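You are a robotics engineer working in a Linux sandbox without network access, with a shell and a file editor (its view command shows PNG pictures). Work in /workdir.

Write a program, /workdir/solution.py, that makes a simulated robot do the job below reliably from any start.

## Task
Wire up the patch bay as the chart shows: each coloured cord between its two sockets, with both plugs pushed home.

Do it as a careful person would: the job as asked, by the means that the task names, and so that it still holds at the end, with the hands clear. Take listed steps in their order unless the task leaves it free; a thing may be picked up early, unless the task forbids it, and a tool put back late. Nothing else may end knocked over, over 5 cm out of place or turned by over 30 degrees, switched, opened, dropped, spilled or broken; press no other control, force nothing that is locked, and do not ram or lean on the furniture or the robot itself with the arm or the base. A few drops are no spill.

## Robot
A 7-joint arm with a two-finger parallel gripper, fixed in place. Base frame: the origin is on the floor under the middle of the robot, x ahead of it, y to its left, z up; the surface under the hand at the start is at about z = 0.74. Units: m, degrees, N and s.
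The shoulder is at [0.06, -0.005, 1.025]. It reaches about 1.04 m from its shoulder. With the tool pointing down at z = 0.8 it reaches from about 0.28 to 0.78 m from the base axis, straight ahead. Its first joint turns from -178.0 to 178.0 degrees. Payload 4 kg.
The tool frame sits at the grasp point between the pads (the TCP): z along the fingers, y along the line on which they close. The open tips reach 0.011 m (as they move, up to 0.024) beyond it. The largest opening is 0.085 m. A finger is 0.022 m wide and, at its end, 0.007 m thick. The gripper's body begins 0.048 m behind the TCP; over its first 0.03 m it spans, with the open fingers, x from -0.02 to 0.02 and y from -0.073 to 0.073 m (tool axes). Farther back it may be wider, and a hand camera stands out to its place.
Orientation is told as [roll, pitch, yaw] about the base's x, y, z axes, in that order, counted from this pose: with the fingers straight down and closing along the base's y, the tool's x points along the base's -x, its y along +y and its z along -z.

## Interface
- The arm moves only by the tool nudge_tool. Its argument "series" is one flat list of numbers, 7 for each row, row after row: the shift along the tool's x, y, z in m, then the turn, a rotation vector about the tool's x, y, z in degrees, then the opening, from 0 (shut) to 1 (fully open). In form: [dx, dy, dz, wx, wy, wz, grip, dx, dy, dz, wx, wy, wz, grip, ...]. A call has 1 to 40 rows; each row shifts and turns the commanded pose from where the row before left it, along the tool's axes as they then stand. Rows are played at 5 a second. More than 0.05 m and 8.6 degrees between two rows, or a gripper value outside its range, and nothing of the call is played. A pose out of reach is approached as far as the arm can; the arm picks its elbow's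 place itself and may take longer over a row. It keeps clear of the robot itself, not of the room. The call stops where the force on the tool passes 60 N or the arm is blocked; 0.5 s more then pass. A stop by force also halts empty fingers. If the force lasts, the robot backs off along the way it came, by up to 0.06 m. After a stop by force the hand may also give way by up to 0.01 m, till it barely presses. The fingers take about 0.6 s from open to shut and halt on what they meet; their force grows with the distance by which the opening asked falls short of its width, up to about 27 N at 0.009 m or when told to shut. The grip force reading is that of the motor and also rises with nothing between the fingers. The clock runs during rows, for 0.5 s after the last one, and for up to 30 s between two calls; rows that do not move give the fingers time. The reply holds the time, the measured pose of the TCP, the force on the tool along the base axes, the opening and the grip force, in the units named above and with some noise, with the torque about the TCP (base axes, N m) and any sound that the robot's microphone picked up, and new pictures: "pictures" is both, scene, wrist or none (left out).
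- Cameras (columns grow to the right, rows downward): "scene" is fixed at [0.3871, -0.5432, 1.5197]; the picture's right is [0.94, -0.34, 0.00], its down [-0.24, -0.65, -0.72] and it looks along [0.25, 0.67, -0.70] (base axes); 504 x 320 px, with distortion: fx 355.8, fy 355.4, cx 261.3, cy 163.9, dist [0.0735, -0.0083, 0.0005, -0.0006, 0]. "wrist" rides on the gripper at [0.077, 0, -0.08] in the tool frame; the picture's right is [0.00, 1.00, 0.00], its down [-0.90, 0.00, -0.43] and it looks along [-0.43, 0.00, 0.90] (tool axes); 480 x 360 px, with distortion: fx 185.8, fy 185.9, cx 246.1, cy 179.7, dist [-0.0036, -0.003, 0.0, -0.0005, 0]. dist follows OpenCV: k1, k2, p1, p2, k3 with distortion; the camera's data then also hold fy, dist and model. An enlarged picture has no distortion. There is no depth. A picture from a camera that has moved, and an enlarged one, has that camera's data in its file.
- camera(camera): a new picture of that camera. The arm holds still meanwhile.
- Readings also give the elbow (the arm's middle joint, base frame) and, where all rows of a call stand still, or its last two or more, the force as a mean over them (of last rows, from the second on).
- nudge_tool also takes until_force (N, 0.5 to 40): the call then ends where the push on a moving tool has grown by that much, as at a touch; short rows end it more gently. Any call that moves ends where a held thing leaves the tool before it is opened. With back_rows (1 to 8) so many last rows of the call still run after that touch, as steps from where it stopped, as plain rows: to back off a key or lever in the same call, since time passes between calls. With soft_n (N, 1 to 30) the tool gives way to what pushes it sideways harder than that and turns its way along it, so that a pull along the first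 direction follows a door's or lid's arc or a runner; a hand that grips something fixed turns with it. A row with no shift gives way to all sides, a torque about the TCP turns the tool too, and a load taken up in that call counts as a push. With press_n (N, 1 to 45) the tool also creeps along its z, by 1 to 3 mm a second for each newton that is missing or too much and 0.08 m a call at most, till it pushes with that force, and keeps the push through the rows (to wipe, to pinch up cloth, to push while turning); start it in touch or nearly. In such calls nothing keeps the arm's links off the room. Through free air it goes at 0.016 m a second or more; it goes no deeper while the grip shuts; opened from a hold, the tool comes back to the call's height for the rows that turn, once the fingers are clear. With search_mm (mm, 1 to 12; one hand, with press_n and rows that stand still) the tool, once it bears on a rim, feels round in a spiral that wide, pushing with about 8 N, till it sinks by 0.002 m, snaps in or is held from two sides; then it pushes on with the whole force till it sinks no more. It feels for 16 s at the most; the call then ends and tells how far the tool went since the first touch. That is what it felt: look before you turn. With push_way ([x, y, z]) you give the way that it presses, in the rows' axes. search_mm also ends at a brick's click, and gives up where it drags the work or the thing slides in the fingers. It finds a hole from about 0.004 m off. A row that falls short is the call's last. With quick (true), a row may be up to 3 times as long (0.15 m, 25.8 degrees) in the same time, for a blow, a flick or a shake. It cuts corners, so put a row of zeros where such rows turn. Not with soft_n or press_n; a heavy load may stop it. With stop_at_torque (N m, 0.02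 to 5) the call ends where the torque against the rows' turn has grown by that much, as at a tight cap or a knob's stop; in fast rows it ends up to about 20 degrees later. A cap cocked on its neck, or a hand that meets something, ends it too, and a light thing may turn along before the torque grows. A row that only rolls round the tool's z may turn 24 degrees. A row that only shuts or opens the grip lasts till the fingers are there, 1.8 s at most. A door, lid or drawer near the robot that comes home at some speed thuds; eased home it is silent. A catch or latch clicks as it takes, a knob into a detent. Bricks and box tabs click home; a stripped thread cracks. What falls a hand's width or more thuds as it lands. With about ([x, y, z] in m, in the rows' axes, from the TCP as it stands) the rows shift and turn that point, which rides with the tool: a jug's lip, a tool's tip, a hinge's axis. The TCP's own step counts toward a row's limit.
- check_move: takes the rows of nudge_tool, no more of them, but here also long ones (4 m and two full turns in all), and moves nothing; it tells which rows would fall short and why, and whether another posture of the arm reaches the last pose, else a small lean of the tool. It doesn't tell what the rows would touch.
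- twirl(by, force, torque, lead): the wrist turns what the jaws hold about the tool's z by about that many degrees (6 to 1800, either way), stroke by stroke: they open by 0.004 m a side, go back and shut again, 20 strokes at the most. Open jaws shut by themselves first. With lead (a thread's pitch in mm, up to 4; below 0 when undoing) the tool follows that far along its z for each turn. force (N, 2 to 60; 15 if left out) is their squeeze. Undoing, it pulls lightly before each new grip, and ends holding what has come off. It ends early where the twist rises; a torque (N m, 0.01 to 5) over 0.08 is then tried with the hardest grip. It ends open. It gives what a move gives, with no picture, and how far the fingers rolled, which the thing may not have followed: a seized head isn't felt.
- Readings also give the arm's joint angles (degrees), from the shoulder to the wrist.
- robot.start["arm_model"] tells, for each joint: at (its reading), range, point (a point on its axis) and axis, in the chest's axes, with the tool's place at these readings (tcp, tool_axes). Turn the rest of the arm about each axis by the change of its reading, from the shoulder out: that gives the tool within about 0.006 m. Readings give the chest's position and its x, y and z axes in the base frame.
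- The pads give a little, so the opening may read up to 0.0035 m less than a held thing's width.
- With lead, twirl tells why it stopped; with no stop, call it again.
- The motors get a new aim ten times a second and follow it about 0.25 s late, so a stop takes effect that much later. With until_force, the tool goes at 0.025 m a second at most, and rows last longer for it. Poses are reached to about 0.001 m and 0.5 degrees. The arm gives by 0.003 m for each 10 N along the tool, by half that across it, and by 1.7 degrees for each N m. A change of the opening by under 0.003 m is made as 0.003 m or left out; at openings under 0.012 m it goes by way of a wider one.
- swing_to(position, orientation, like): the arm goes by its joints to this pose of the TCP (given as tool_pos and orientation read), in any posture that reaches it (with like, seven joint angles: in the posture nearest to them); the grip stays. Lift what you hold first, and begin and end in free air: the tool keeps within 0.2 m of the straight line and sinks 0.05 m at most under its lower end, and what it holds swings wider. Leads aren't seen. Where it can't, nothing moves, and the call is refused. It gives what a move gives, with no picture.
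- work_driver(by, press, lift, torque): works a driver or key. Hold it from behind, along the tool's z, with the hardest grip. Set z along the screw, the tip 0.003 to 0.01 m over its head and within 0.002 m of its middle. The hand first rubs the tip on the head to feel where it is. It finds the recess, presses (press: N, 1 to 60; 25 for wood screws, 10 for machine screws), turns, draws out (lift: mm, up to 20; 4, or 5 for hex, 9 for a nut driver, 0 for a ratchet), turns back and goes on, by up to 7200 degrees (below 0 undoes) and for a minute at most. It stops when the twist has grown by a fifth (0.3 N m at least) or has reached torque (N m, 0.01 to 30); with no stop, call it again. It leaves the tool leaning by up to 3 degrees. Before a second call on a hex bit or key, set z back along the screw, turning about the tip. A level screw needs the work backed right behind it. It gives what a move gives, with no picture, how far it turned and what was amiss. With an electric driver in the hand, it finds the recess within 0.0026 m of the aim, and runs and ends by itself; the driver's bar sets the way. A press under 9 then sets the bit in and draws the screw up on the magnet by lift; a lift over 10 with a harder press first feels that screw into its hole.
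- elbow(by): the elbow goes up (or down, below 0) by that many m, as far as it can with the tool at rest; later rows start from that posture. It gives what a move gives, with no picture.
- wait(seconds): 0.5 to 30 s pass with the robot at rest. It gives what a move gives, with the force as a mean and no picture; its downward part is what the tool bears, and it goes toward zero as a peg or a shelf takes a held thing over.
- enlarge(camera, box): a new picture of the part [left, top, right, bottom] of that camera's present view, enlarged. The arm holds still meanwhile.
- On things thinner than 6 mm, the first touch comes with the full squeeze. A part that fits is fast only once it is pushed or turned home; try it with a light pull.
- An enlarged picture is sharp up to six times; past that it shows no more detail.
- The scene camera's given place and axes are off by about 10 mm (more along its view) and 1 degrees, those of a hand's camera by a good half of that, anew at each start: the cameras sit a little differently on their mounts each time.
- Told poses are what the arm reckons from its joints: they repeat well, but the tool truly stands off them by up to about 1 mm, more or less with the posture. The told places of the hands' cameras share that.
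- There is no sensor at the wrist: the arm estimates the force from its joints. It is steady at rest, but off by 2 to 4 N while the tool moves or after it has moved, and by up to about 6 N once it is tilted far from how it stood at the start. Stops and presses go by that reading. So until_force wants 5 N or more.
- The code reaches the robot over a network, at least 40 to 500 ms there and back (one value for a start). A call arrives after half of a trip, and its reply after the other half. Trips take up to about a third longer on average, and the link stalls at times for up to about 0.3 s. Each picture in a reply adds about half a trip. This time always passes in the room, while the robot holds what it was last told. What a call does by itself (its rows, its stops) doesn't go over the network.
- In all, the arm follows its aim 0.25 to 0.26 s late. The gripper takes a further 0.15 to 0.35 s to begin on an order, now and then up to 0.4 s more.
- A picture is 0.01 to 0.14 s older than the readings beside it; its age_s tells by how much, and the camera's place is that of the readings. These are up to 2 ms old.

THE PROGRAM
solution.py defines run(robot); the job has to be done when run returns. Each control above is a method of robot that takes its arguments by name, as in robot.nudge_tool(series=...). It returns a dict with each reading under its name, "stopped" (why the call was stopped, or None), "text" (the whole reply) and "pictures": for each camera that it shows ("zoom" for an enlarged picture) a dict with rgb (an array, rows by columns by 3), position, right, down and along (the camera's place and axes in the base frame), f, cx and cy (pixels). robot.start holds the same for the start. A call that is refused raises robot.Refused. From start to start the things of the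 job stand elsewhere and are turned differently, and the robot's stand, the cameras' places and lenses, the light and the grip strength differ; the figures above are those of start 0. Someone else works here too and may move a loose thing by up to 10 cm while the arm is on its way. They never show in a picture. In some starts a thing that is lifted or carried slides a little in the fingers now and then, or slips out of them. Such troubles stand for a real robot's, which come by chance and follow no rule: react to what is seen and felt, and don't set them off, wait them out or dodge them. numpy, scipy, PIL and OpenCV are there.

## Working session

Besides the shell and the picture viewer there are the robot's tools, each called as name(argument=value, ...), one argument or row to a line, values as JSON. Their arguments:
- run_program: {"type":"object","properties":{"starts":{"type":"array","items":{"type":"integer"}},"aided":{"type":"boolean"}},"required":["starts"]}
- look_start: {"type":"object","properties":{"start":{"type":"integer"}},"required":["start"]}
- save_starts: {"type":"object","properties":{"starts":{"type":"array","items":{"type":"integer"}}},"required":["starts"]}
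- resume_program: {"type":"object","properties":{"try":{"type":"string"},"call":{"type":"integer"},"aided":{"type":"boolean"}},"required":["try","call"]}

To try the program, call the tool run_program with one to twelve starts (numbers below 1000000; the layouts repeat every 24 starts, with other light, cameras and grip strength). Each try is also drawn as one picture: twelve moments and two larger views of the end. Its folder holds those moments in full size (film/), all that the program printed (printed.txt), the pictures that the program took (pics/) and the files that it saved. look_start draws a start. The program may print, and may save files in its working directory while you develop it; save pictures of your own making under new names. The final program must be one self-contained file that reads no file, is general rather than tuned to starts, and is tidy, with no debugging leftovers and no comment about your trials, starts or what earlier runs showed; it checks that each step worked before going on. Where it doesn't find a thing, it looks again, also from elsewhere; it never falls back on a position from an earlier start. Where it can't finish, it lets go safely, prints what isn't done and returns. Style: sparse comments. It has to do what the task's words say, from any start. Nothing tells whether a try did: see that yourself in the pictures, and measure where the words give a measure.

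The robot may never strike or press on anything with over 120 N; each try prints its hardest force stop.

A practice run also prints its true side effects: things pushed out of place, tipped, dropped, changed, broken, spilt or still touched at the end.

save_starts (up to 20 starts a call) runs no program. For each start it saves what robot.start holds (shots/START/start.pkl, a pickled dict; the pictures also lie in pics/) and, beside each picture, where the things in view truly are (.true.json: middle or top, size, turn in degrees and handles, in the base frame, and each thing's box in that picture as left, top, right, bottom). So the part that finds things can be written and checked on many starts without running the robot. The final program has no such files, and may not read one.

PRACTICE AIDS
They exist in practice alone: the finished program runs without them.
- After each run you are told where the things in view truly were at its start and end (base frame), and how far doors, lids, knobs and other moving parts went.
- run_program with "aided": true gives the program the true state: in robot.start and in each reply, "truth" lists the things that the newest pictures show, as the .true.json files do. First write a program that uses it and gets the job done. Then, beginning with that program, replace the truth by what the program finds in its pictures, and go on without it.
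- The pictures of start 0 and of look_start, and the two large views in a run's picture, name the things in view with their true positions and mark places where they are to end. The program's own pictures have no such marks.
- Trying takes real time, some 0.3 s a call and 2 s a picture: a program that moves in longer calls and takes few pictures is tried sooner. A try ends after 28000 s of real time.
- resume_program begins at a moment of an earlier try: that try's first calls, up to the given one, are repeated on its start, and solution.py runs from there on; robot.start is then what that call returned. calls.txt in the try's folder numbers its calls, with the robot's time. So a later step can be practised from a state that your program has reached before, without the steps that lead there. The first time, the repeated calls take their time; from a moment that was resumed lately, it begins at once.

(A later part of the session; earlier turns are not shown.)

View /workdir/v/a.png

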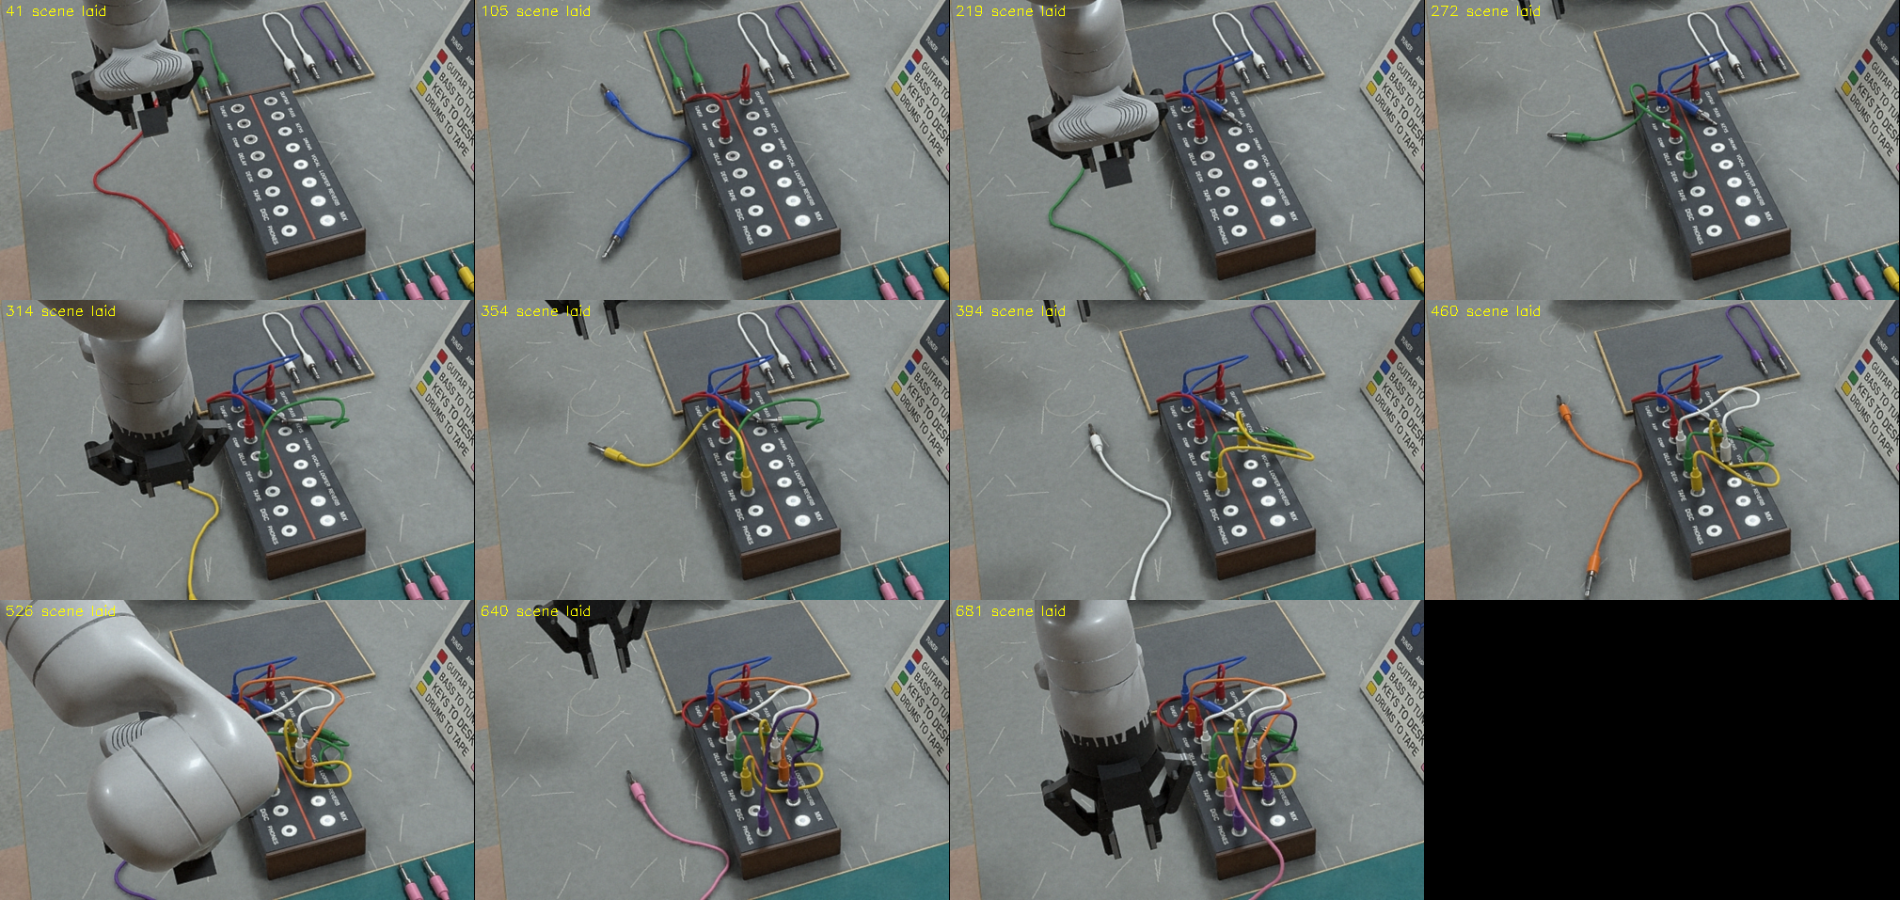

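```bash
cd /workdir && ls && cat build.sh && wc -l src/*.py && cat src/a_core.py
```

```text
ba0.py
build.sh
kin0.py
mont.py
off.py
pics
runs
seg.py
sheet.py
shots
solution.py
src
start0
t_cal.py
t_col.py
t_fine.py
t_geo.py
t_held.py
t_panel.py
t_plan.py
t_sight.py
t_stand.py
t_w.py
tri.py
v
#!/bin/sh
cd /workdir && cat src/a_core.py src/b_bay.py src/c_sight.py src/d_plan.py src/dev.py src/e_job.py > solution.py && python3 -m py_compile solution.py && rm -rf __pycache__
  396 src/a_core.py
  157 src/b_bay.py
   48 src/c2_held.py
  237 src/c_sight.py
  287 src/d_plan.py
   63 src/dev.py
   31 src/e1.py
   81 src/e2.py
  397 src/e_job.py
   62 src/x_base.py
   19 src/x_hook.py
   20 src/x_wing.py
 1798 total
"""Wire up a patch bay as its chart shows, cord by cord."""
from collections import namedtuple
from functools import partial
from itertools import islice, product

import cv2
import numpy as np
from scipy.ndimage import map_coordinates
from scipy.optimize import least_squares, linear_sum_assignment
from scipy.spatial.transform import Rotation

EX, EY, UP = np.eye(3)
DOWN = np.diag([-1.0, 1.0, -1.0])

# Sizes of the parts, in metres.
PITCH, ROW_GAP = 0.038, 0.052
BAY_HALF = np.array([0.059, 0.160])
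BAY_HEIGHT, NUT_HEIGHT = 0.045, 0.002
MAT_HEIGHT = 0.009
BARREL, SHAFT = 0.0073, 0.0032
TO_TIP, TO_COLLAR, BARREL_END, TO_CORD = 0.0495, 0.0195, 0.0135, -0.0245
PAD_END, PAD_START, PAD_HALF = 0.0237, -0.014, 0.011
FULL_OPEN = 0.0853
CAMERA_AT = np.array([0.077, 0.0, -0.08])
TABLE = 0.74
CLEAR, HIGH = TABLE + 0.24, TABLE + 0.27


class Trouble(Exception):
    pass


# ---------------------------------------------------------------- geometry

def norm(v):
    return float(np.linalg.norm(v))


def unit(v):
    v = np.asarray(v, float)
    return v / np.maximum(np.linalg.norm(v, axis=-1, keepdims=True), 1e-12)


def flat(v):
    return np.array([v[0], v[1], 0.0])


def heading(deg):
    return np.array([np.cos(np.radians(deg)), np.sin(np.radians(deg)), 0.0])


def bearing(v):
    return float(np.degrees(np.arctan2(v[1], v[0])))


def wrap(deg):
    return (deg + 180.0) % 360.0 - 180.0


def angle(a, b):
    return float(np.degrees(np.arccos(np.clip(unit(a) @ unit(b), -1, 1))))


def exp_rot(vec):
    return cv2.Rodrigues(np.asarray(vec, float))[0]


def log_rot(R):
    return Rotation.from_matrix(R).as_rotvec()


def turn(axis, deg):
    return exp_rot(unit(axis) * np.radians(deg))


def from_rpy(rpy):
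    return Rotation.from_euler('xyz', rpy, degrees=True).as_matrix() @ DOWN


def to_rpy(R):
    return Rotation.from_matrix(R @ DOWN).as_euler('xyz', degrees=True)


def floats(v):
    return [float(x) for x in v]


def blend(R0, R1, yaw, share):
    """Part of the way from one orientation to another, turning by `yaw` about the vertical."""
    return turn(UP, yaw * share) @ exp_rot(share * log_rot(turn(UP, -yaw) @ R1 @ R0.T)) @ R0


def strain(room):
    return 0.1 * max(0.0, 14 - room)


# ---------------------------------------------------------------- arm, camera and hand

Way = namedtuple('Way', 'cost swing poses end')


class Arm:
    """Model of the arm: which poses it reaches, and how it follows a path."""

    def __init__(self, start):
        model = start['arm_model']
        chest = np.array(start['chest position'])
        self.at = np.radians(model['at'])
        self.limit = np.radians(model['range'])
        self.axes = unit(model['axis'])
        self.points = np.array(model['point']) + chest
        self.tcp = np.array(model['tcp']) + chest
        self.tool = Rotation.from_matrix(np.array(model['tool_axes']).T).as_matrix()
        tcp, self.upright, _, points = self.forward(np.zeros(7))
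        self.shoulder = points[1]
        self.upper, self.fore, self.last = np.diff([*points[[1, 3, 5], 2], tcp[2]])

    def forward(self, q):
        R, t, axes, points = np.eye(3), np.zeros(3), np.empty((7, 3)), np.empty((7, 3))
        for i in range(7):
            axes[i], points[i] = R @ self.axes[i], R @ self.points[i] + t
            R = R @ exp_rot(self.axes[i] * (q[i] - self.at[i]))
            t = points[i] - R @ self.points[i]
        return R @ self.tcp + t, R @ self.tool, axes, points

    def postures(self, p, R):
        """Near solutions for n poses: joints (n, m, 7) and their room in degrees (n, m)."""
        p, R = np.reshape(p, (-1, 1, 3)), np.reshape(R, (-1, 1, 3, 3))
        swivel = np.radians(np.arange(-60, 61, 15))[None, :, None]
        span = p - self.last * R[..., 2] - self.shoulder
        d = np.linalg.norm(span, axis=-1, keepdims=True)
        e = span / d
        side = unit(np.cross(UP, e))
        lift = np.arccos(np.clip((d * d + self.upper ** 2 - self.fore ** 2) / (2 * d * self.upper), -1, 1))
        u = e * np.cos(lift) + np.sin(lift) * (np.cos(swivel) * np.cross(e, side) + np.sin(swivel) * side)
        f = unit(span - self.upper * u)
        q1, q2 = np.arctan2(u[..., 1], u[..., 0]), np.arccos(u[..., 2])
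        y2 = unit(np.cross(UP, u))
        x2 = np.cross(y2, u)
        q3 = -np.arctan2((f * y2).sum(-1), (f * x2).sum(-1) + 1e-9)
        q4 = np.arccos(np.clip((f * u).sum(-1), -1, 1))
        y4 = np.sin(q3)[..., None] * x2 + np.cos(q3)[..., None] * y2
        W = np.stack([np.cross(y4, f), y4, f], -2) @ R @ self.upright.T
        q6 = np.arccos(np.clip(W[..., 2, 2], -1, 1))
        sets = [np.stack([q1, q2, q3, q4, -np.arctan2(s * W[..., 1, 2], s * W[..., 0, 2]), s * q6,
                          -np.arctan2(s * W[..., 2, 1], -s * W[..., 2, 0])], -1) for s in (1, -1)]
        q = np.concatenate(sets, 1)
        return q, self.room(q)

    def room(self, q):
        gap = np.degrees(np.minimum(q - self.limit[:, 0], self.limit[:, 1] - q))
        gap[..., 3] = np.minimum(gap[..., 3], (np.degrees(q[..., 3]) - 12) * 0.6)
        gap[..., 1] = np.minimum(gap[..., 1], 98 - np.abs(np.degrees(q[..., 1])))
        return gap.min(-1)

    def follow(self, q, path):
        """Joints at the end of a path of poses, and the least room on the way."""
        least = 90.0
        p0, R0 = self.forward(q)[:2]
        for p1, R1 in path:
            spin = log_rot(R1 @ R0.T)
            n = int(max(1, norm(p1 - p0) / 0.03, norm(spin) / 0.1))
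            for k in [*range(1, n + 1), n]:
                q, agility = self.step(q, p0 + (p1 - p0) * k / n, exp_rot(spin * k / n) @ R0)
                least = min(least, float(self.room(q)), 100 * agility - 7)
                if least < -3:
                    return q, -90.0
            p0, R0 = p1, R1
        return q, least if norm(self.forward(q)[0] - p0) < 0.004 else -90.0

    def step(self, q, p, R):
        """The least joint motion towards a pose, and how far the posture is from a singular one."""
        here, tool, axes, points = self.forward(q)
        miss = np.r_[3 * (p - here - self.last * (R[:, 2] - tool[:, 2])), cv2.Rodrigues(R @ tool.T)[0].ravel()]
        J = np.vstack([3 * np.cross(axes, here - self.last * tool[:, 2] - points).T, axes.T])
        gains, modes = np.linalg.eigh(J @ J.T)
        return q + J.T @ (modes @ (miss @ modes / (gains + 1e-4))), np.sqrt(max(gains[0], 0))

    def settle(self, q, p, R):
        for _ in range(4):
            q = self.step(q, p, R)[0]
        return q

    def comfortable(self, p, R):
        """The pose, shifted level until the wrist is neither too far from the shoulder nor too near."""
        span = p - self.last * R[:, 2] - self.shoulder
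        out = norm(span[:2])
        least, most = np.sqrt(np.maximum(np.array([0.33, 0.69]) ** 2 - span[2] ** 2, 0))
        return p + flat(span) / out * (np.clip(out, max(least, 0.22), most) - out), R

    def ways_from(self, q, path):
        """Ways along a path whose first pose is high up, without leaving the present posture."""
        p0, R0 = self.forward(q)[:2]
        p1, R1 = path[0]
        lead = [self.comfortable(np.array([*p0[:2], HIGH]), R0)] if p0[2] < HIGH - 0.02 else []
        p0 = lead[-1][0] if lead else p0
        x, y, z, w = Rotation.from_matrix(R1 @ R0.T).as_quat()
        short = wrap(2 * np.degrees(np.arctan2(z, w)))
        for yaw in (short, short - np.copysign(360, short)):
            n = int(abs(yaw) / 40) + 2
            poses = lead + [self.comfortable(p0 + (p1 - p0) * k / n, blend(R0, R1, yaw, k / n)) for k in range(1, n)]
            end, room = self.follow(q, poses + path) if abs(yaw) < 290 else (q, -90)
            if room > 3:
                yield Way(abs(yaw) / 300 + strain(room), None, poses + path, end)

    def fresh_ways(self, path, free_air):
        """Ways along a path that begin with a swing in free air, in postures that suit its end."""
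        poses = [self.comfortable(free_air, path[0][1])] + path
        qs, rooms = self.postures(*path[-1])
        merit = np.minimum(rooms[0], 25) - 5 * np.abs(qs[0, :, 2])
        for k in np.argsort(-merit)[:5]:
            if rooms[0, k] > 3:
                end = self.settle(qs[0, k], *path[-1])
                first, room = self.follow(end, poses[::-1])
                if room > 3:
                    yield Way(1.2 + strain(room) + 0.2 * abs(end[2]), first, poses, end)


class View:
    """A picture with its camera; `mount` corrects the told place and axes."""

    def __init__(self, picture, mount=np.zeros(6)):
        self.rgb = np.ascontiguousarray(picture['rgb'])
        self.height, self.width = self.rgb.shape[:2]
        self.f = np.array([picture['f'], picture.get('fy', picture['f'])])
        self.c = np.array([picture['cx'], picture['cy']])
        self.dist = np.array(picture.get('dist', np.zeros(5)), float)
        axes = np.column_stack([picture['right'], picture['down'], picture['along']])
        self.told = np.array(picture['position'], float), Rotation.from_matrix(axes).as_matrix()
        self.correct(mount)

    def correct(self, mount):
        self.origin = self.told[0] + self.told[1] @ mount[:3]
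        self.axes = self.told[1] @ exp_rot(mount[3:])

    def depth(self, points):
        return (points - self.origin) @ self.axes[:, 2]

    def bend(self, xy):
        k1, k2, p1, p2, k3 = self.dist
        x, y = xy[..., 0], xy[..., 1]
        r2 = np.minimum(x * x + y * y, 4.0)
        gain = 1 + r2 * (k1 + r2 * (k2 + r2 * k3))
        return np.stack([x * gain + 2 * p1 * x * y + p2 * (r2 + 2 * x * x),
                         y * gain + p1 * (r2 + 2 * y * y) + 2 * p2 * x * y], -1)

    def project(self, points):
        q = (points - self.origin) @ self.axes
        xy = q[..., :2] / np.maximum(q[..., 2:], 1e-3)
        return (self.bend(xy) if self.dist.any() else xy) * self.f + self.c

    def rays(self, uv):
        seen = xy = (np.asarray(uv, float) - self.c) / self.f
        for _ in range(4):
            xy = xy + seen - self.bend(xy)
        return unit(np.concatenate([xy, np.ones_like(xy[..., :1])], -1) @ self.axes.T)

    def on_level(self, uv, z):
        d = self.rays(uv)
        return self.origin + d * ((z - self.origin[2]) / np.minimum(d[..., 2:], -1e-3))

    def shows(self, uv, margin=0):
        return ((uv >= margin) & (uv <= [self.width - 1 - margin, self.height - 1 - margin])).all(-1)

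    def sample(self, image, uv):
        at = [uv[..., 1], uv[..., 0]]
        if image.ndim == 2:
            return map_coordinates(image, at, order=1, mode='nearest')
        return np.stack([map_coordinates(image[..., k], at, order=1, mode='nearest')
                         for k in range(image.shape[2])], -1)


class Hand:
    """Moves the tool along poses given in the base frame, and takes pictures."""

    def __init__(self, robot):
        self.robot = robot
        self.arm = Arm(robot.start)
        self.mount = np.zeros(6)
        self.lens = robot.start['pictures']['wrist']
        self.opening = FULL_OPEN
        self.heard = ''
        self.take(robot.start, True)

    def take(self, reply, reset=False):
        self.p, self.R = np.array(reply['tool_pos']), from_rpy(reply['orientation'])
        self.q = np.radians(reply['joint angles'])
        self.width, self.force = reply['gripper_width'], np.array(reply['wrist_force'])
        self.stopped = bool(reply['stopped'])
        self.heard += str(reply.get('heard', ''))
        if reset or self.stopped or not self.near(*self.aim, 0.006, 3):
            self.sync()

    def sync(self):
        """Count the next move from where the tool really is."""
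        self.aim = self.p, self.R

    def near(self, p, R, shift=0.004, deg=2.5):
        return norm(self.p - p) < shift and np.degrees(norm(log_rot(self.R.T @ R))) < deg

    def play(self, rows, **options):
        grip = float(np.clip(self.opening / FULL_OPEN, 0, 1))
        series = [x for row in rows for x in (*floats(row), grip)]
        self.take(self.robot.nudge_tool(series=series, pictures='none', **options), 'press_n' in options)

    def steps(self, path, speed, spin=42.0):
        """A path from the present aim, cut into the poses of single rows."""
        poses, (p0, R0) = [], self.aim
        for p1, R1 in path:
            vec = log_rot(R0.T @ R1)
            n = int(np.ceil(max(norm(p1 - p0) * 5 / speed, np.degrees(norm(vec)) * 5 / spin) - 1e-3))
            poses += [(p0 + (p1 - p0) * k / n, R0 @ exp_rot(vec * k / n)) for k in range(1, n + 1)]
            p0, R0 = p1, R1
        return poses

    def move(self, path, speed=0.24, rest=0, **options):
        """Follow a list of poses; tells whether the last one was reached."""
        poses = self.steps(path, speed) + path[-1:] * rest
        for i in range(0, len(poses), 40):
            part = poses[i:i + 40]
            rows = [[*(p1 - p0) @ R0, *np.degrees(log_rot(R0.T @ R1))]
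                    for (p0, R0), (p1, R1) in zip([self.aim] + part, part)]
            self.aim = part[-1]
            self.play(rows, **options)
            if self.stopped or not self.near(*part[-1], 0.006, 3):
                return False
        return True

    def feel(self, path, force=7, speed=0.24):
        """Follow a list of poses slowly, and give up where something resists twice."""
        before, stuck = self.force, np.zeros(3)
        for _ in range(5):
            poses = self.steps(path, speed)
            if self.move(poses, speed, until_force=force):
                return True
            if not self.stopped or norm(self.p - stuck) < 0.008 or norm(self.force - before) > force + 3:
                break
            stuck = self.p
            passed = np.argmin([norm(p - self.p) + 0.1 * norm(log_rot(R.T @ self.R)) for p, R in poses])
            path = poses[passed + 1:] or poses[-1:]
        return False

    def press_down(self, force, rows, **options):
        self.play([np.zeros(6)] * rows, press_n=force, push_way=floats(-self.R[2]), **options)

    def grip(self, opening):
        self.opening = opening
        self.play([np.zeros(6)])

    def swing(self, p, R, q):
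        try:
            reply = self.robot.swing_to(position=floats(p), orientation=floats(to_rpy(R)),
                                        like=floats(np.degrees(q)))
        except self.robot.Refused:
            return False
        self.aim = p, R
        self.take(reply)
        return self.near(p, R)

    def go(self, way, **options):
        if way.swing is not None:
            if self.p[2] < HIGH - 0.02:
                self.move([self.arm.comfortable(np.array([*self.p[:2], HIGH]), self.R)])
            self.move([self.arm.comfortable(way.poses[0][0], self.aim[1])])
            if not self.swing(*way.poses[0], way.swing):
                return False
        return self.move(way.poses, **options)

    def view(self):
        return View(self.robot.camera(camera='wrist')['pictures']['wrist'], self.mount)

    def blind_view(self, p=None, R=None):
        """The hand camera at a pose of the tool, without a picture."""
        p, R = (self.p, self.R) if p is None else (p, R)
        start = self.robot.start
        p0, R0 = np.array(start['tool_pos']), from_rpy(start['orientation'])
        M = R @ R0.T
        moved = {key: M @ self.lens[key] for key in ('right', 'down', 'along')}
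        return View({**self.lens, **moved, 'position': p + M @ (self.lens['position'] - p0)}, self.mount)

    def zoom(self, point, half):
        """An enlarged picture that shows `half` metres above and below a point."""
        eye = self.blind_view()
        size = np.array([eye.width, eye.height])
        h = np.clip(half * eye.f[0] / max(eye.depth(point), 0.05), eye.height / 12, eye.height / 2)
        reach = size * h / eye.height
        centre = np.clip(eye.project(point), reach, size - reach)
        box = [int(round(x)) for x in (*(centre - reach), *(centre + reach))]
        return View(self.robot.enlarge(camera='wrist', box=box)['pictures']['zoom'], self.mount)


def eye_pose(target, distance, R, off=0.0):
    """The TCP's place that puts `target` before the hand camera, `off` degrees above its axis."""
    tilt = np.radians(25.4 - off)
    return target - R @ (CAMERA_AT + distance * np.array([-np.sin(tilt), 0.0, np.cos(tilt)]))
```

```bash
cd /workdir && cat src/b_bay.py
```

```text
# ---------------------------------------------------------------- the bay

class Bay:
    """Socket (row, column): row 0 is the front row, column 0 the leftmost."""

    GRID = np.array([[(row - 0.5) * ROW_GAP, (3.5 - col) * PITCH, 0.0] for row in (0, 1) for col in range(8)])

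    def __init__(self, centre, yaw):
        self.centre, self.yaw = np.array(centre, float), float(yaw)
        self.axes = turn(UP, yaw)
        self.table = self.centre[2] - BAY_HEIGHT

    def at(self, x, y, z=0.0):
        return self.centre + self.axes @ [x, y, z]

    def local(self, points):
        return (points - self.centre) @ self.axes

    def covers(self, points):
        return (np.abs(self.local(points)[..., :2]) < BAY_HALF).all(-1)

    def hides(self, point, eye):
        rise = self.centre[2] - point[2]
        return rise > 0 and self.covers(point + (eye - point) * rise / (eye[2] - point[2]))

    def floors(self, points):
        """The heights on which a thing at these points may lie, lowest first."""
        return self.table + np.where(self.covers(points)[..., None], BAY_HEIGHT, [0, MAT_HEIGHT])

    def discs(self):
        return self.centre + self.GRID @ self.axes.T

    def socket(self, place):
        return self.discs()[8 * place[0] + place[1]] + NUT_HEIGHT * UP


def bright_discs(view, level):
    """Pixel centres of round, light patches of a socket's size on a dark ground."""
    grey = cv2.resize(view.rgb.min(2), None, fx=3, fy=3, interpolation=cv2.INTER_CUBIC)
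    middle = np.percentile(grey, 60)
    found = []
    for gain in (1.0, 0.85, 1.15, 0.7, 1.35, 1.6):
        mask = (grey > min(gain * middle, 240)).astype(np.uint8)
        for line in cv2.findContours(mask, cv2.RETR_LIST, cv2.CHAIN_APPROX_NONE)[0]:
            area = -cv2.contourArea(line, True)
            if area < 120 or len(line) > 900:
                continue
            centre, (a, b), _ = cv2.fitEllipse(line)
            if not a > 0.3 * b or abs(area / (np.pi * a * b / 4) - 1) > 0.04:
                continue
            rim = view.on_level((line[::4, 0] - 1) / 3, level)[:, :2]
            radii = np.linalg.norm(rim - rim.mean(0), axis=1)
            uv = (np.array(centre) - 1) / 3
            if 0.0075 < radii.mean() < 0.0125 and radii.std() < 0.13 * radii.mean() \
                    and all(norm(uv - other) > a / 6 for other in found):
                found.append(uv)
    return np.array(found).reshape(-1, 2)


def match_grid(points, least):
    """The bay whose sockets best explain points on its top, or None."""
    best, best_score = None, least - 0.5
    xy, grid = points[:, :2], Bay.GRID[:, :2]
    for i, j in zip(*np.nonzero(xy[:, None, 1] > xy[None, :, 1])):
        along = xy[i] - xy[j]
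        steps = round(norm(along) / PITCH)
        if not 2 <= steps <= 4 or abs(norm(along) / steps / PITCH - 1) > 0.1:
            continue
        c, s = along[[1, 0]] / (steps * PITCH)
        shape = grid @ np.array([[c, -s], [s, c]])
        guess = xy[i] + shape[None] - shape[:, None]
        gaps = np.linalg.norm(guess[:, :, None] - xy, axis=-1).min(2)
        scores = np.clip(1.3 - gaps / 0.008, 0, 1).sum(1)
        k = scores.argmax()
        if scores[k] > best_score:
            best_score = scores[k]
            best = Bay([*guess[k].mean(0), points[0, 2]], -np.degrees(np.arctan2(s, c)))
    return best


def pair_discs(view, discs, bay, reach):
    if not len(discs):
        return np.zeros(0, int), discs
    gaps = np.linalg.norm(bay.discs()[:, None] - view.on_level(discs, bay.centre[2]), axis=2)
    hit = np.nonzero(gaps.min(1) < reach)[0]
    return hit, discs[gaps.argmin(1)[hit]]


def calibrate(views, bay):
    """Fit the camera's mount and the bay's place to several views of the sockets."""
    discs = [bright_discs(view, bay.centre[2]) for view in views]
    x = np.r_[np.zeros(6), bay.centre, bay.yaw]

    def misses(x, pairs):
        model = Bay(x[6:9], x[9]).discs()
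        out = [x[:3] / 0.05, x[3:6] / 0.1]
        for view, (hit, uv) in zip(views, pairs):
            view.correct(x[:6])
            out.append((view.project(model[hit]) - uv).ravel())
        return np.concatenate(out)

    pairs = []
    for view, seen in zip(views, discs):
        view.correct(x[:6])
        own = match_grid(view.on_level(seen, bay.centre[2]), 12) if len(seen) else None
        agrees = own is not None and norm(own.centre - bay.centre) < 0.03
        pairs.append(pair_discs(view, seen, own, 0.008 if agrees else 0) if own else pair_discs(view, seen, bay, 0))
    for reach in (0.004, 0.002, 0.002):
        fit = least_squares(misses, x, args=(pairs,), loss='soft_l1', f_scale=0.4, x_scale='jac')
        x = fit.x
        misses(x, pairs)
        bay = Bay(x[6:9], x[9])
        pairs = [pair_discs(view, seen, bay, reach) for view, seen in zip(views, discs)]
    return x[:6], bay, sum(len(hit) >= 10 for hit, _ in pairs), float(np.median(np.abs(fit.fun)))



def markings(view, bay, half, step):
    """The light markings around the bay as seen from straight above, and where they could be seen."""
    x, y = np.meshgrid(*[np.arange(-n, n + 1) * step for n in np.round(half / step)], indexing='ij')
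    points = bay.centre + x[..., None] * bay.axes[:, 0] + y[..., None] * bay.axes[:, 1]
    uv = view.project(points).astype(np.float32)
    light = np.log(cv2.remap(view.rgb.min(2).astype(np.float32), uv, None, cv2.INTER_LINEAR) + 25)
    seen = cv2.erode(np.uint8(view.shows(uv) & (view.depth(points) > 0.05)), np.ones((9, 9), np.uint8))
    detail = cv2.GaussianBlur(light, (0, 0), 0.0012 / step) - cv2.GaussianBlur(light, (0, 0), 0.004 / step)
    return np.tanh(detail / 0.15) * seen, np.float32(seen)


class Panel:
    """Remembers how the bay's top looks, to find it again when its sockets are covered."""

    def __init__(self, views, bay):
        self.looks = {}
        for step in (0.001, 0.002):
            marks, seen = np.sum([markings(view, bay, BAY_HALF - 0.002, step) for view in views], 0)
            self.looks[step] = marks / np.maximum(seen, 1)

    def search(self, view, bay, reach, turns, step):
        look, found = self.looks[step], []
        for yaw in turns:
            turned = Bay(bay.centre, bay.yaw + yaw)
            marks = markings(view, turned, BAY_HALF - 0.002 + reach, step)[0]
            scores = cv2.matchTemplate(marks, look, cv2.TM_CCORR) / np.sum(look * look)
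            at = np.unravel_index(scores.argmax(), scores.shape)
            found.append((float(scores[at]), Bay(turned.at(*(at - (np.array(scores.shape) - 1) / 2) * step), turned.yaw)))
        return max(found, key=lambda item: item[0])

    def find(self, view, bay):
        """Where the bay stands now, and how well the picture shows it."""
        fine = np.arange(-1.5, 1.6, 0.5)
        score, here = self.search(view, bay, 0.004, fine, 0.001)
        if score < 0.45:
            far_score, far = self.search(view, self.search(view, bay, 0.13, np.arange(-40, 41, 2), 0.002)[1], 0.004, fine, 0.001)
            if far_score > 1.2 * score:
                return far_score, far
        return score, here
```

```bash
cd /workdir && cat src/c_sight.py && cat src/c2_held.py
```

```text
# ---------------------------------------------------------------- plugs and chart in pictures

# Hue, saturation and spread of hue, with the table's grey as neutral.
COLOURS = {'red': (358, 0.68, 10), 'orange': (22, 0.70, 8), 'yellow': (48, 0.69, 10), 'green': (131, 0.47, 18),
           'blue': (224, 0.63, 15), 'purple': (265, 0.42, 16), 'pink': (335, 0.33, 14), 'white': None}


class Plug:
    """A plug by the middle of its barrel and the direction of its tip."""

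    def __init__(self, centre, axis, score=1.0):
        self.centre, self.axis, self.score = np.array(centre, float), unit(axis), score

    def at(self, along):
        return self.centre + along * self.axis

    def in_tool(self, p, R):
        return Plug((self.centre - p) @ R, self.axis @ R, self.score)

    def in_room(self, p, R):
        return Plug(p + R @ self.centre, R @ self.axis, self.score)

    def balls(self):
        outline = ((46, 3.2), (38, 3.2), (30, 3.2), (22, 3.2), (13, 7), (7, 7.3), (0, 7.3), (-7, 7.3), (-13, 5.5),
                   (-21, 4), (-28, 3))
        return np.array([[*self.at(along / 1000), radius / 1000] for along, radius in outline])


def underside(centre, axis):
    rise, reach = axis[..., 2], np.hypot(axis[..., 0], axis[..., 1])
    return centre[..., 2] + np.minimum(-BARREL_END * np.abs(rise) - BARREL * reach, (TO_TIP - SHAFT) * rise - SHAFT)


def ramp(x, zero, one):
    return np.clip((x - zero) / (one - zero), 0, 1)


def tints(rgb):
    a, b = rgb[..., 0] - (rgb[..., 1] + rgb[..., 2]) / 2, (rgb[..., 1] - rgb[..., 2]) * 0.866
    value = rgb.max(-1) + 1e-3
    return np.degrees(np.arctan2(b, a)), np.hypot(a, b) / value, value


def likeness(view, grey, colour, width):
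    """How much each pixel looks like the colour, for things about `width` pixels wide."""
    rgb = cv2.GaussianBlur((view.rgb / grey).astype(np.float32), (0, 0), max(0.6, width / 30))
    hue, saturation, value = tints(rgb)
    if COLOURS[colour]:
        own_hue, own_saturation, spread = COLOURS[colour]
        like = ramp(np.abs(wrap(hue - own_hue)), 1.5 * spread, 0.7 * spread) * ramp(value, 0.08, 0.2)
        like *= ramp(saturation / own_saturation, 0.4, 0.8) * ramp(saturation / own_saturation, 2.0, 1.6)
    else:
        shrink = min(1.0, 5 / width)
        small = cv2.resize(np.uint8(np.clip(value * 100, 0, 255)), None, fx=shrink, fy=shrink,
                           interpolation=cv2.INTER_AREA)
        ground = cv2.resize(cv2.medianBlur(small, 23), (view.width, view.height)) / 100 + 1e-3
        like = ramp(value / ground, 1.06, 1.25) * ramp(saturation, 0.24, 0.14) * ramp(value, 0.45, 0.75)
    return cv2.GaussianBlur(like.astype(np.float32), (0, 0), max(0.5, width / 22))


def blobs(like, least, most):
    """Middles and radii of the thickest patches, thickest first."""
    room = cv2.GaussianBlur(cv2.distanceTransform(np.uint8(like > 0.45), cv2.DIST_L2, 5), (0, 0), least / 2)
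    peak = (room >= cv2.dilate(room, np.ones((3, 3), np.uint8))) & (room > least) & (room < most)
    found = []
    for v, u in sorted(zip(*np.nonzero(peak)), key=lambda at: -room[at]):
        if all(np.hypot(u - other[0], v - other[1]) > 1.6 * other[2] for other in found):
            found.append((u, v, room[v, u]))
    return np.array(found, float).reshape(-1, 3)


def arc(along, radius, angles):
    return [(along, radius * np.sin(np.radians(a)), radius * np.cos(np.radians(a))) for a in angles]


# Points (along, across, towards the camera; mm) on a plug's barrel, beside it, on its metal and on its tail.
PATTERN = [[point for along in (-11.5, -6, 0, 6, 12) for point in arc(along, 7.3, (-56, -27, 0, 27, 56))],
           [(along, side * across, 0) for side in (1, -1) for along, across in
            ((-9, 8.6), (0, 8.6), (9, 8.6), (-9, 11), (0, 11), (9, 11), (-16.5, 7), (-21, 7))],
           arc(15.2, 6.7, (-55, -25, 25, 55)) + arc(18, 6.7, (-45, 45)) + [(26, 4.5, 0), (26, -4.5, 0), (42, 0, 3), (54, 0, 0)],
           [(-16.5, 0, 4.5), (-20, 0, 4), (-24, 0, 3), (-30, 0, 2.3)]]
PATTERN_POINTS = np.concatenate(PATTERN) / 1000
PATTERN_PARTS = np.repeat(np.diag([1 / len(part) for part in PATTERN]), [len(part) for part in PATTERN], 0)


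class Sight:
    """One picture, searched for plugs of one colour that lie about as far away as `near`."""

    def __init__(self, view, grey, colour, near):
        self.view = view
        self.width = 2 * BARREL * view.f[0] / max(view.depth(near), 0.05)
        self.like = likeness(view, grey, colour, self.width)

    def spots(self):
        return blobs(self.like, 0.23 * self.width, 0.95 * self.width)[:30, :2]

    def match(self, centres, axes):
        across = unit(np.cross(axes, centres - self.view.origin))
        frames = np.stack([axes, across, np.cross(axes, across)], -2)
        uv = self.view.project(centres[..., None, :] + PATTERN_POINTS @ frames)
        barrel, beside, metal, tail = np.moveaxis(self.view.sample(self.like, uv) @ PATTERN_PARTS, -1, 0)
        seen = self.view.shows(uv[..., :len(PATTERN[0]), :]).mean(-1)
        return seen * barrel * (1 - 0.7 * beside) * (1 - 0.7 * metal) * (0.55 + 0.45 * tail)


def climb(score, spread, rounds=9, samples=160):
    """The offsets near zero that score best, found by sampling ever more narrowly."""
    random = np.random.default_rng(0)
    best, cover = np.zeros(len(spread)), np.diag(np.square(spread))
    for _ in range(rounds):
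        tries = best + random.standard_normal((samples, len(best))) @ np.linalg.cholesky(cover).T
        tries[0] = best
        good = tries[np.argsort(-score(tries))[:samples // 8]]
        best, cover = good.mean(0), 0.3 * cover + np.cov(good.T)
    return best


def fit_plug(sights, guess, bay, free=True):
    """Refine a plug's pose; unless free, its height and slope stay as they are."""
    side = unit(np.cross(UP, guess.axis) + 1e-6 * EX)
    rise = np.cross(guess.axis, side)

    def pose(x):
        x = x * [1, 1, free, 1, free]
        return guess.centre + x[..., :3], unit(guess.axis + x[..., 3:4] * side + x[..., 4:] * rise)

    def match(centres, axes):
        return np.mean([sight.match(centres, axes) for sight in sights], 0)

    def score(x):
        centres, axes = pose(x)
        gaps = underside(centres, axes)[:, None] - bay.floors(centres)
        return match(centres, axes) - 0.04 * ramp(np.abs(gaps).min(1), 0, 0.004) - ramp(-gaps[:, 0], 0.001, 0.03)

    centre, axis = pose(climb(score, [0.003, 0.003, 0.004, 0.15, 0.2]))
    return Plug(centre, axis, float(match(centre, axis)))


def rested(sights, plug, bay):
    """The plug laid flat on the level that suits it best, unless the pictures show it otherwise."""
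    x, y, _ = bay.local(plug.centre)
    floors = bay.floors(plug.centre)
    bias = 0.002 if x > -0.09 and abs(y) > BAY_HALF[1] else -0.001
    floor = floors[np.abs(plug.centre[2] + bias - BARREL - floors).argmin()]
    if abs(plug.axis[2]) > 0.25 or abs(plug.centre[2] - BARREL - floor) > 0.007:
        return plug
    level = fit_plug(sights, Plug([*plug.centre[:2], floor + BARREL], flat(plug.axis)), bay, False)
    return level if level.score > plug.score - 0.02 or underside(plug.centre, plug.axis) < floor - 0.001 else plug


def crossing(a, u, b, v):
    """Where two rays pass each other, and how closely."""
    s, t = np.linalg.lstsq(np.column_stack([u, -v]), b - a, rcond=None)[0]
    return (a + s * u + b + t * v) / 2, norm(a + s * u - b - t * v)


def find_plugs(sights, bay, allowed):
    """Plugs seen in one or two pictures, best first; one picture shows only those on a level."""
    spots = [sight.spots() for sight in sights]
    seeds = [point for sight, uv in zip(sights, spots) for level in bay.table + np.array([0, MAT_HEIGHT, BAY_HEIGHT])
             for point in sight.view.on_level(uv, level + BARREL)
             if np.abs(bay.floors(point) - level).min() < 1e-4 and not bay.hides(point, sight.view.origin)]
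    slopes = (0, -30)
    if len(sights) > 1:
        a, b = sights[0].view, sights[-1].view
        pairs = [crossing(a.origin, u, b.origin, v) for u in a.rays(spots[0]) for v in b.rays(spots[-1])]
        seeds += [point for point, gap in pairs if gap < 0.008 and 0.003 < point[2] - bay.floors(point)[0] < 0.2]
        slopes = (0, 25, -20, -40, -60, -80)
    axes = np.array([heading(way) * np.cos(np.radians(slope)) + UP * np.sin(np.radians(slope))
                     for slope in slopes for way in range(0, 360, 15)])
    axes, slides = np.tile(axes, (3, 1)), np.repeat([0, -0.005, 0.005], len(axes))[:, None]
    guesses = []
    for seed in filter(allowed, seeds):
        centres = seed + slides * axes
        scores = np.mean([sight.match(centres, axes) for sight in sights], 0)
        guesses.append(Plug(centres[scores.argmax()], axes[scores.argmax()], scores.max()))
    found = [fit_plug(sights, guess, bay, len(sights) > 1) for guess in distinct(guesses, 0.004)[:7]
             if guess.score > 0.25]
    found = [rested(sights, plug, bay) if len(sights) > 1 else plug for plug in found if allowed(plug.centre)]
    for sight in sights:
        found = distinct(found, 0.009, sight.view.origin)
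    return found


def distinct(plugs, apart, eye=None):
    """The best of plugs that lie close together, or behind each other as seen from the eye."""
    kept = []
    for plug in sorted(plugs, key=lambda plug: -plug.score):
        gaps = [plug.centre - other.centre for other in kept]
        if eye is not None:
            gaps = [np.cross(gap, unit(plug.centre - eye)) for gap in gaps]
        if all(norm(gap) > apart for gap in gaps):
            kept.append(plug)
    return kept


def chart_dots(view, grey, near):
    """For each colour, the two patches that look most like dots on a dark ground."""
    size = 0.02 * view.f[0] / view.depth(near)
    _, saturation, value = tints(cv2.GaussianBlur((view.rgb / grey).astype(np.float32), (0, 0), 1.0))
    ring = np.array([heading(way)[:2] for way in range(0, 360, 15)])
    dots = {}
    for colour in COLOURS:
        like, found = likeness(view, grey, colour, size), []
        for u, v, radius in blobs(like, 0.2 * size, 0.9 * size)[:40]:
            around = np.array([u, v]) + (1.5 * radius + 2.5) * ring
            dark = (view.sample(value, around) < 0.8 * value[int(v), int(u)]) & (view.sample(saturation, around) < 0.3)
            if dark.mean() > 0.55:
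                found.append((dark.mean() * min(radius, 0.45 * size), u, v))
        dots[colour] = np.array(sorted(found)[-2:]).reshape(-1, 3)[:, 1:]
    return dots


def read_dots(view, dots):
    """The chart's colours and dots, socket by socket; None unless they form two even rows of eight."""
    if any(len(pair) < 2 for pair in dots.values()):
        return None
    names, uv = np.repeat(list(dots), 2), np.concatenate(list(dots.values()))
    rays = view.rays(uv)
    rows = np.argsort(rays[:, 2] / rays[:, 0]).reshape(2, 8)
    order = np.concatenate([row[np.argsort(-rays[row, 1] / rays[row, 0])] for row in rows])
    grid = Bay.GRID[:, :2]
    H = cv2.findHomography(uv[order], grid)[0]
    if H is None or np.abs(cv2.perspectiveTransform(uv[order][None], H)[0] - grid).max() > 0.2 * PITCH:
        return None
    return [str(name) for name in names[order]], rays[order]


def standing(sights, home):
    """How well the pictures show a plug upright in a socket, and how far it stands proud."""
    lifts = np.arange(-0.003, 0.0225, 0.001)
    shifts = np.array([[x, y, 0] for x in (-0.001, 0, 0.001) for y in (-0.001, 0, 0.001)])
    centres = home.centre + lifts[:, None, None] * UP + shifts
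    scores = np.mean([sight.match(centres, np.broadcast_to(home.axis, centres.shape)).max(1) for sight in sights], 0)
    best = scores > 0.9 * scores.max()
    return float(scores.max()), float(lifts[best].mean()) if best.any() else 0.0


# A plug's edges (mm): bows round it, from the tip and the black ring backwards, and stretches of its sides.
BOWS = [arc(along, radius, np.linspace(-55, 55, 8)) for along, radius in
        ((48.7, 1.3), (41.6, 3.0), (40.1, 3.0), (18.8, 6.6), (13.55, 6.35), (-13.1, 6.35), (-24.1, 3.3))]
SIDES = [np.linspace([a, side * r, 0], [b, side * s, 0], 8) for side in (1, -1) for a, r, b, s in
         ((46.5, 3, 36, 3), (35, 3, 26, 3), (18.5, 6.6, 14.5, 6.6), (12, 6.33, 0, 6.33), (0, 6.33, -12, 6.33),
          (-15, 4.37, -24, 3.3))]
EDGES, ACROSS = np.concatenate([BOWS, SIDES]) / 1000, np.repeat([EX, EY], [len(BOWS), len(SIDES)], 0)[:, None]


def edge_match(view, image, centres, axes, step):
    across = unit(np.cross(axes, centres - view.origin))
    frames = np.stack([axes, across, np.cross(axes, across)], -2)[:, None]
    sides = [view.project(centres[:, None, None] + (EDGES + side * step * ACROSS) @ frames) for side in (1, -1)]
    a, b = [cv2.remap(image, np.float32(uv.reshape(len(uv), -1, 2)), None, cv2.INTER_LINEAR, borderMode=cv2.BORDER_REPLICATE)
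            for uv in sides]
    jumps = (a - b).reshape(len(centres), *EDGES.shape)
    strength = np.median(np.linalg.norm(jumps, axis=-1), -1)
    strength[:, 1:3] = np.maximum(jumps[:, 1:3].mean((-1, -2)) * [1.7, -1.7], 0)
    return strength / (strength + 0.3)


def fit_held(view, guess, closing):
    """Fit a plug between the pads to the edges in a picture; it may have slid or turned in their plane."""
    rise = np.cross(closing, guess.axis)
    basis = np.array([guess.axis, rise, closing])
    log = np.log(view.rgb.astype(np.float32) + 12)
    scale = view.f[0] / view.depth(guess.centre)

    def pose(x):
        return guess.centre + x[:, :3] @ basis, unit(guess.axis + x[:, 3:] @ basis[1:])

    def score(step, image, around, x):
        x = x + around
        return edge_match(view, image, *pose(x), step).mean(-1) - 0.001 * np.square(x / [0.008, 0.005, 0.001, 0.15, 0.02]).sum(-1)

    coarse, fine = [partial(score, step, cv2.GaussianBlur(log, (0, 0), 0.7 * step * scale)) for step in (0.0006, 0.00025)]
    grid = np.array([[a, b, y, t, 0] for a in np.arange(-0.016, 0.0161, 0.001) for b in np.arange(-0.008, 0.0081, 0.002)
                     for y in (-0.0007, 0, 0.0007) for t in np.arange(-0.4, 0.41, 0.08)])
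    found = []
    for x in grid[np.argsort(-coarse(0, grid))[:40:5]]:
        x = x + climb(partial(coarse, x), [0.0012, 0.0015, 0.0005, 0.05, 0.012], 6, 120)
        x = x + climb(partial(fine, x), [0.0006, 0.0008, 0.0002, 0.025, 0.006], 7, 120)
        found.append((fine(x, np.zeros((1, 5)))[0], x))
    best, x = max(found, key=lambda item: item[0])
    centres, axes = pose(x[None])
    return Plug(centres[0], axes[0], float(best))
```

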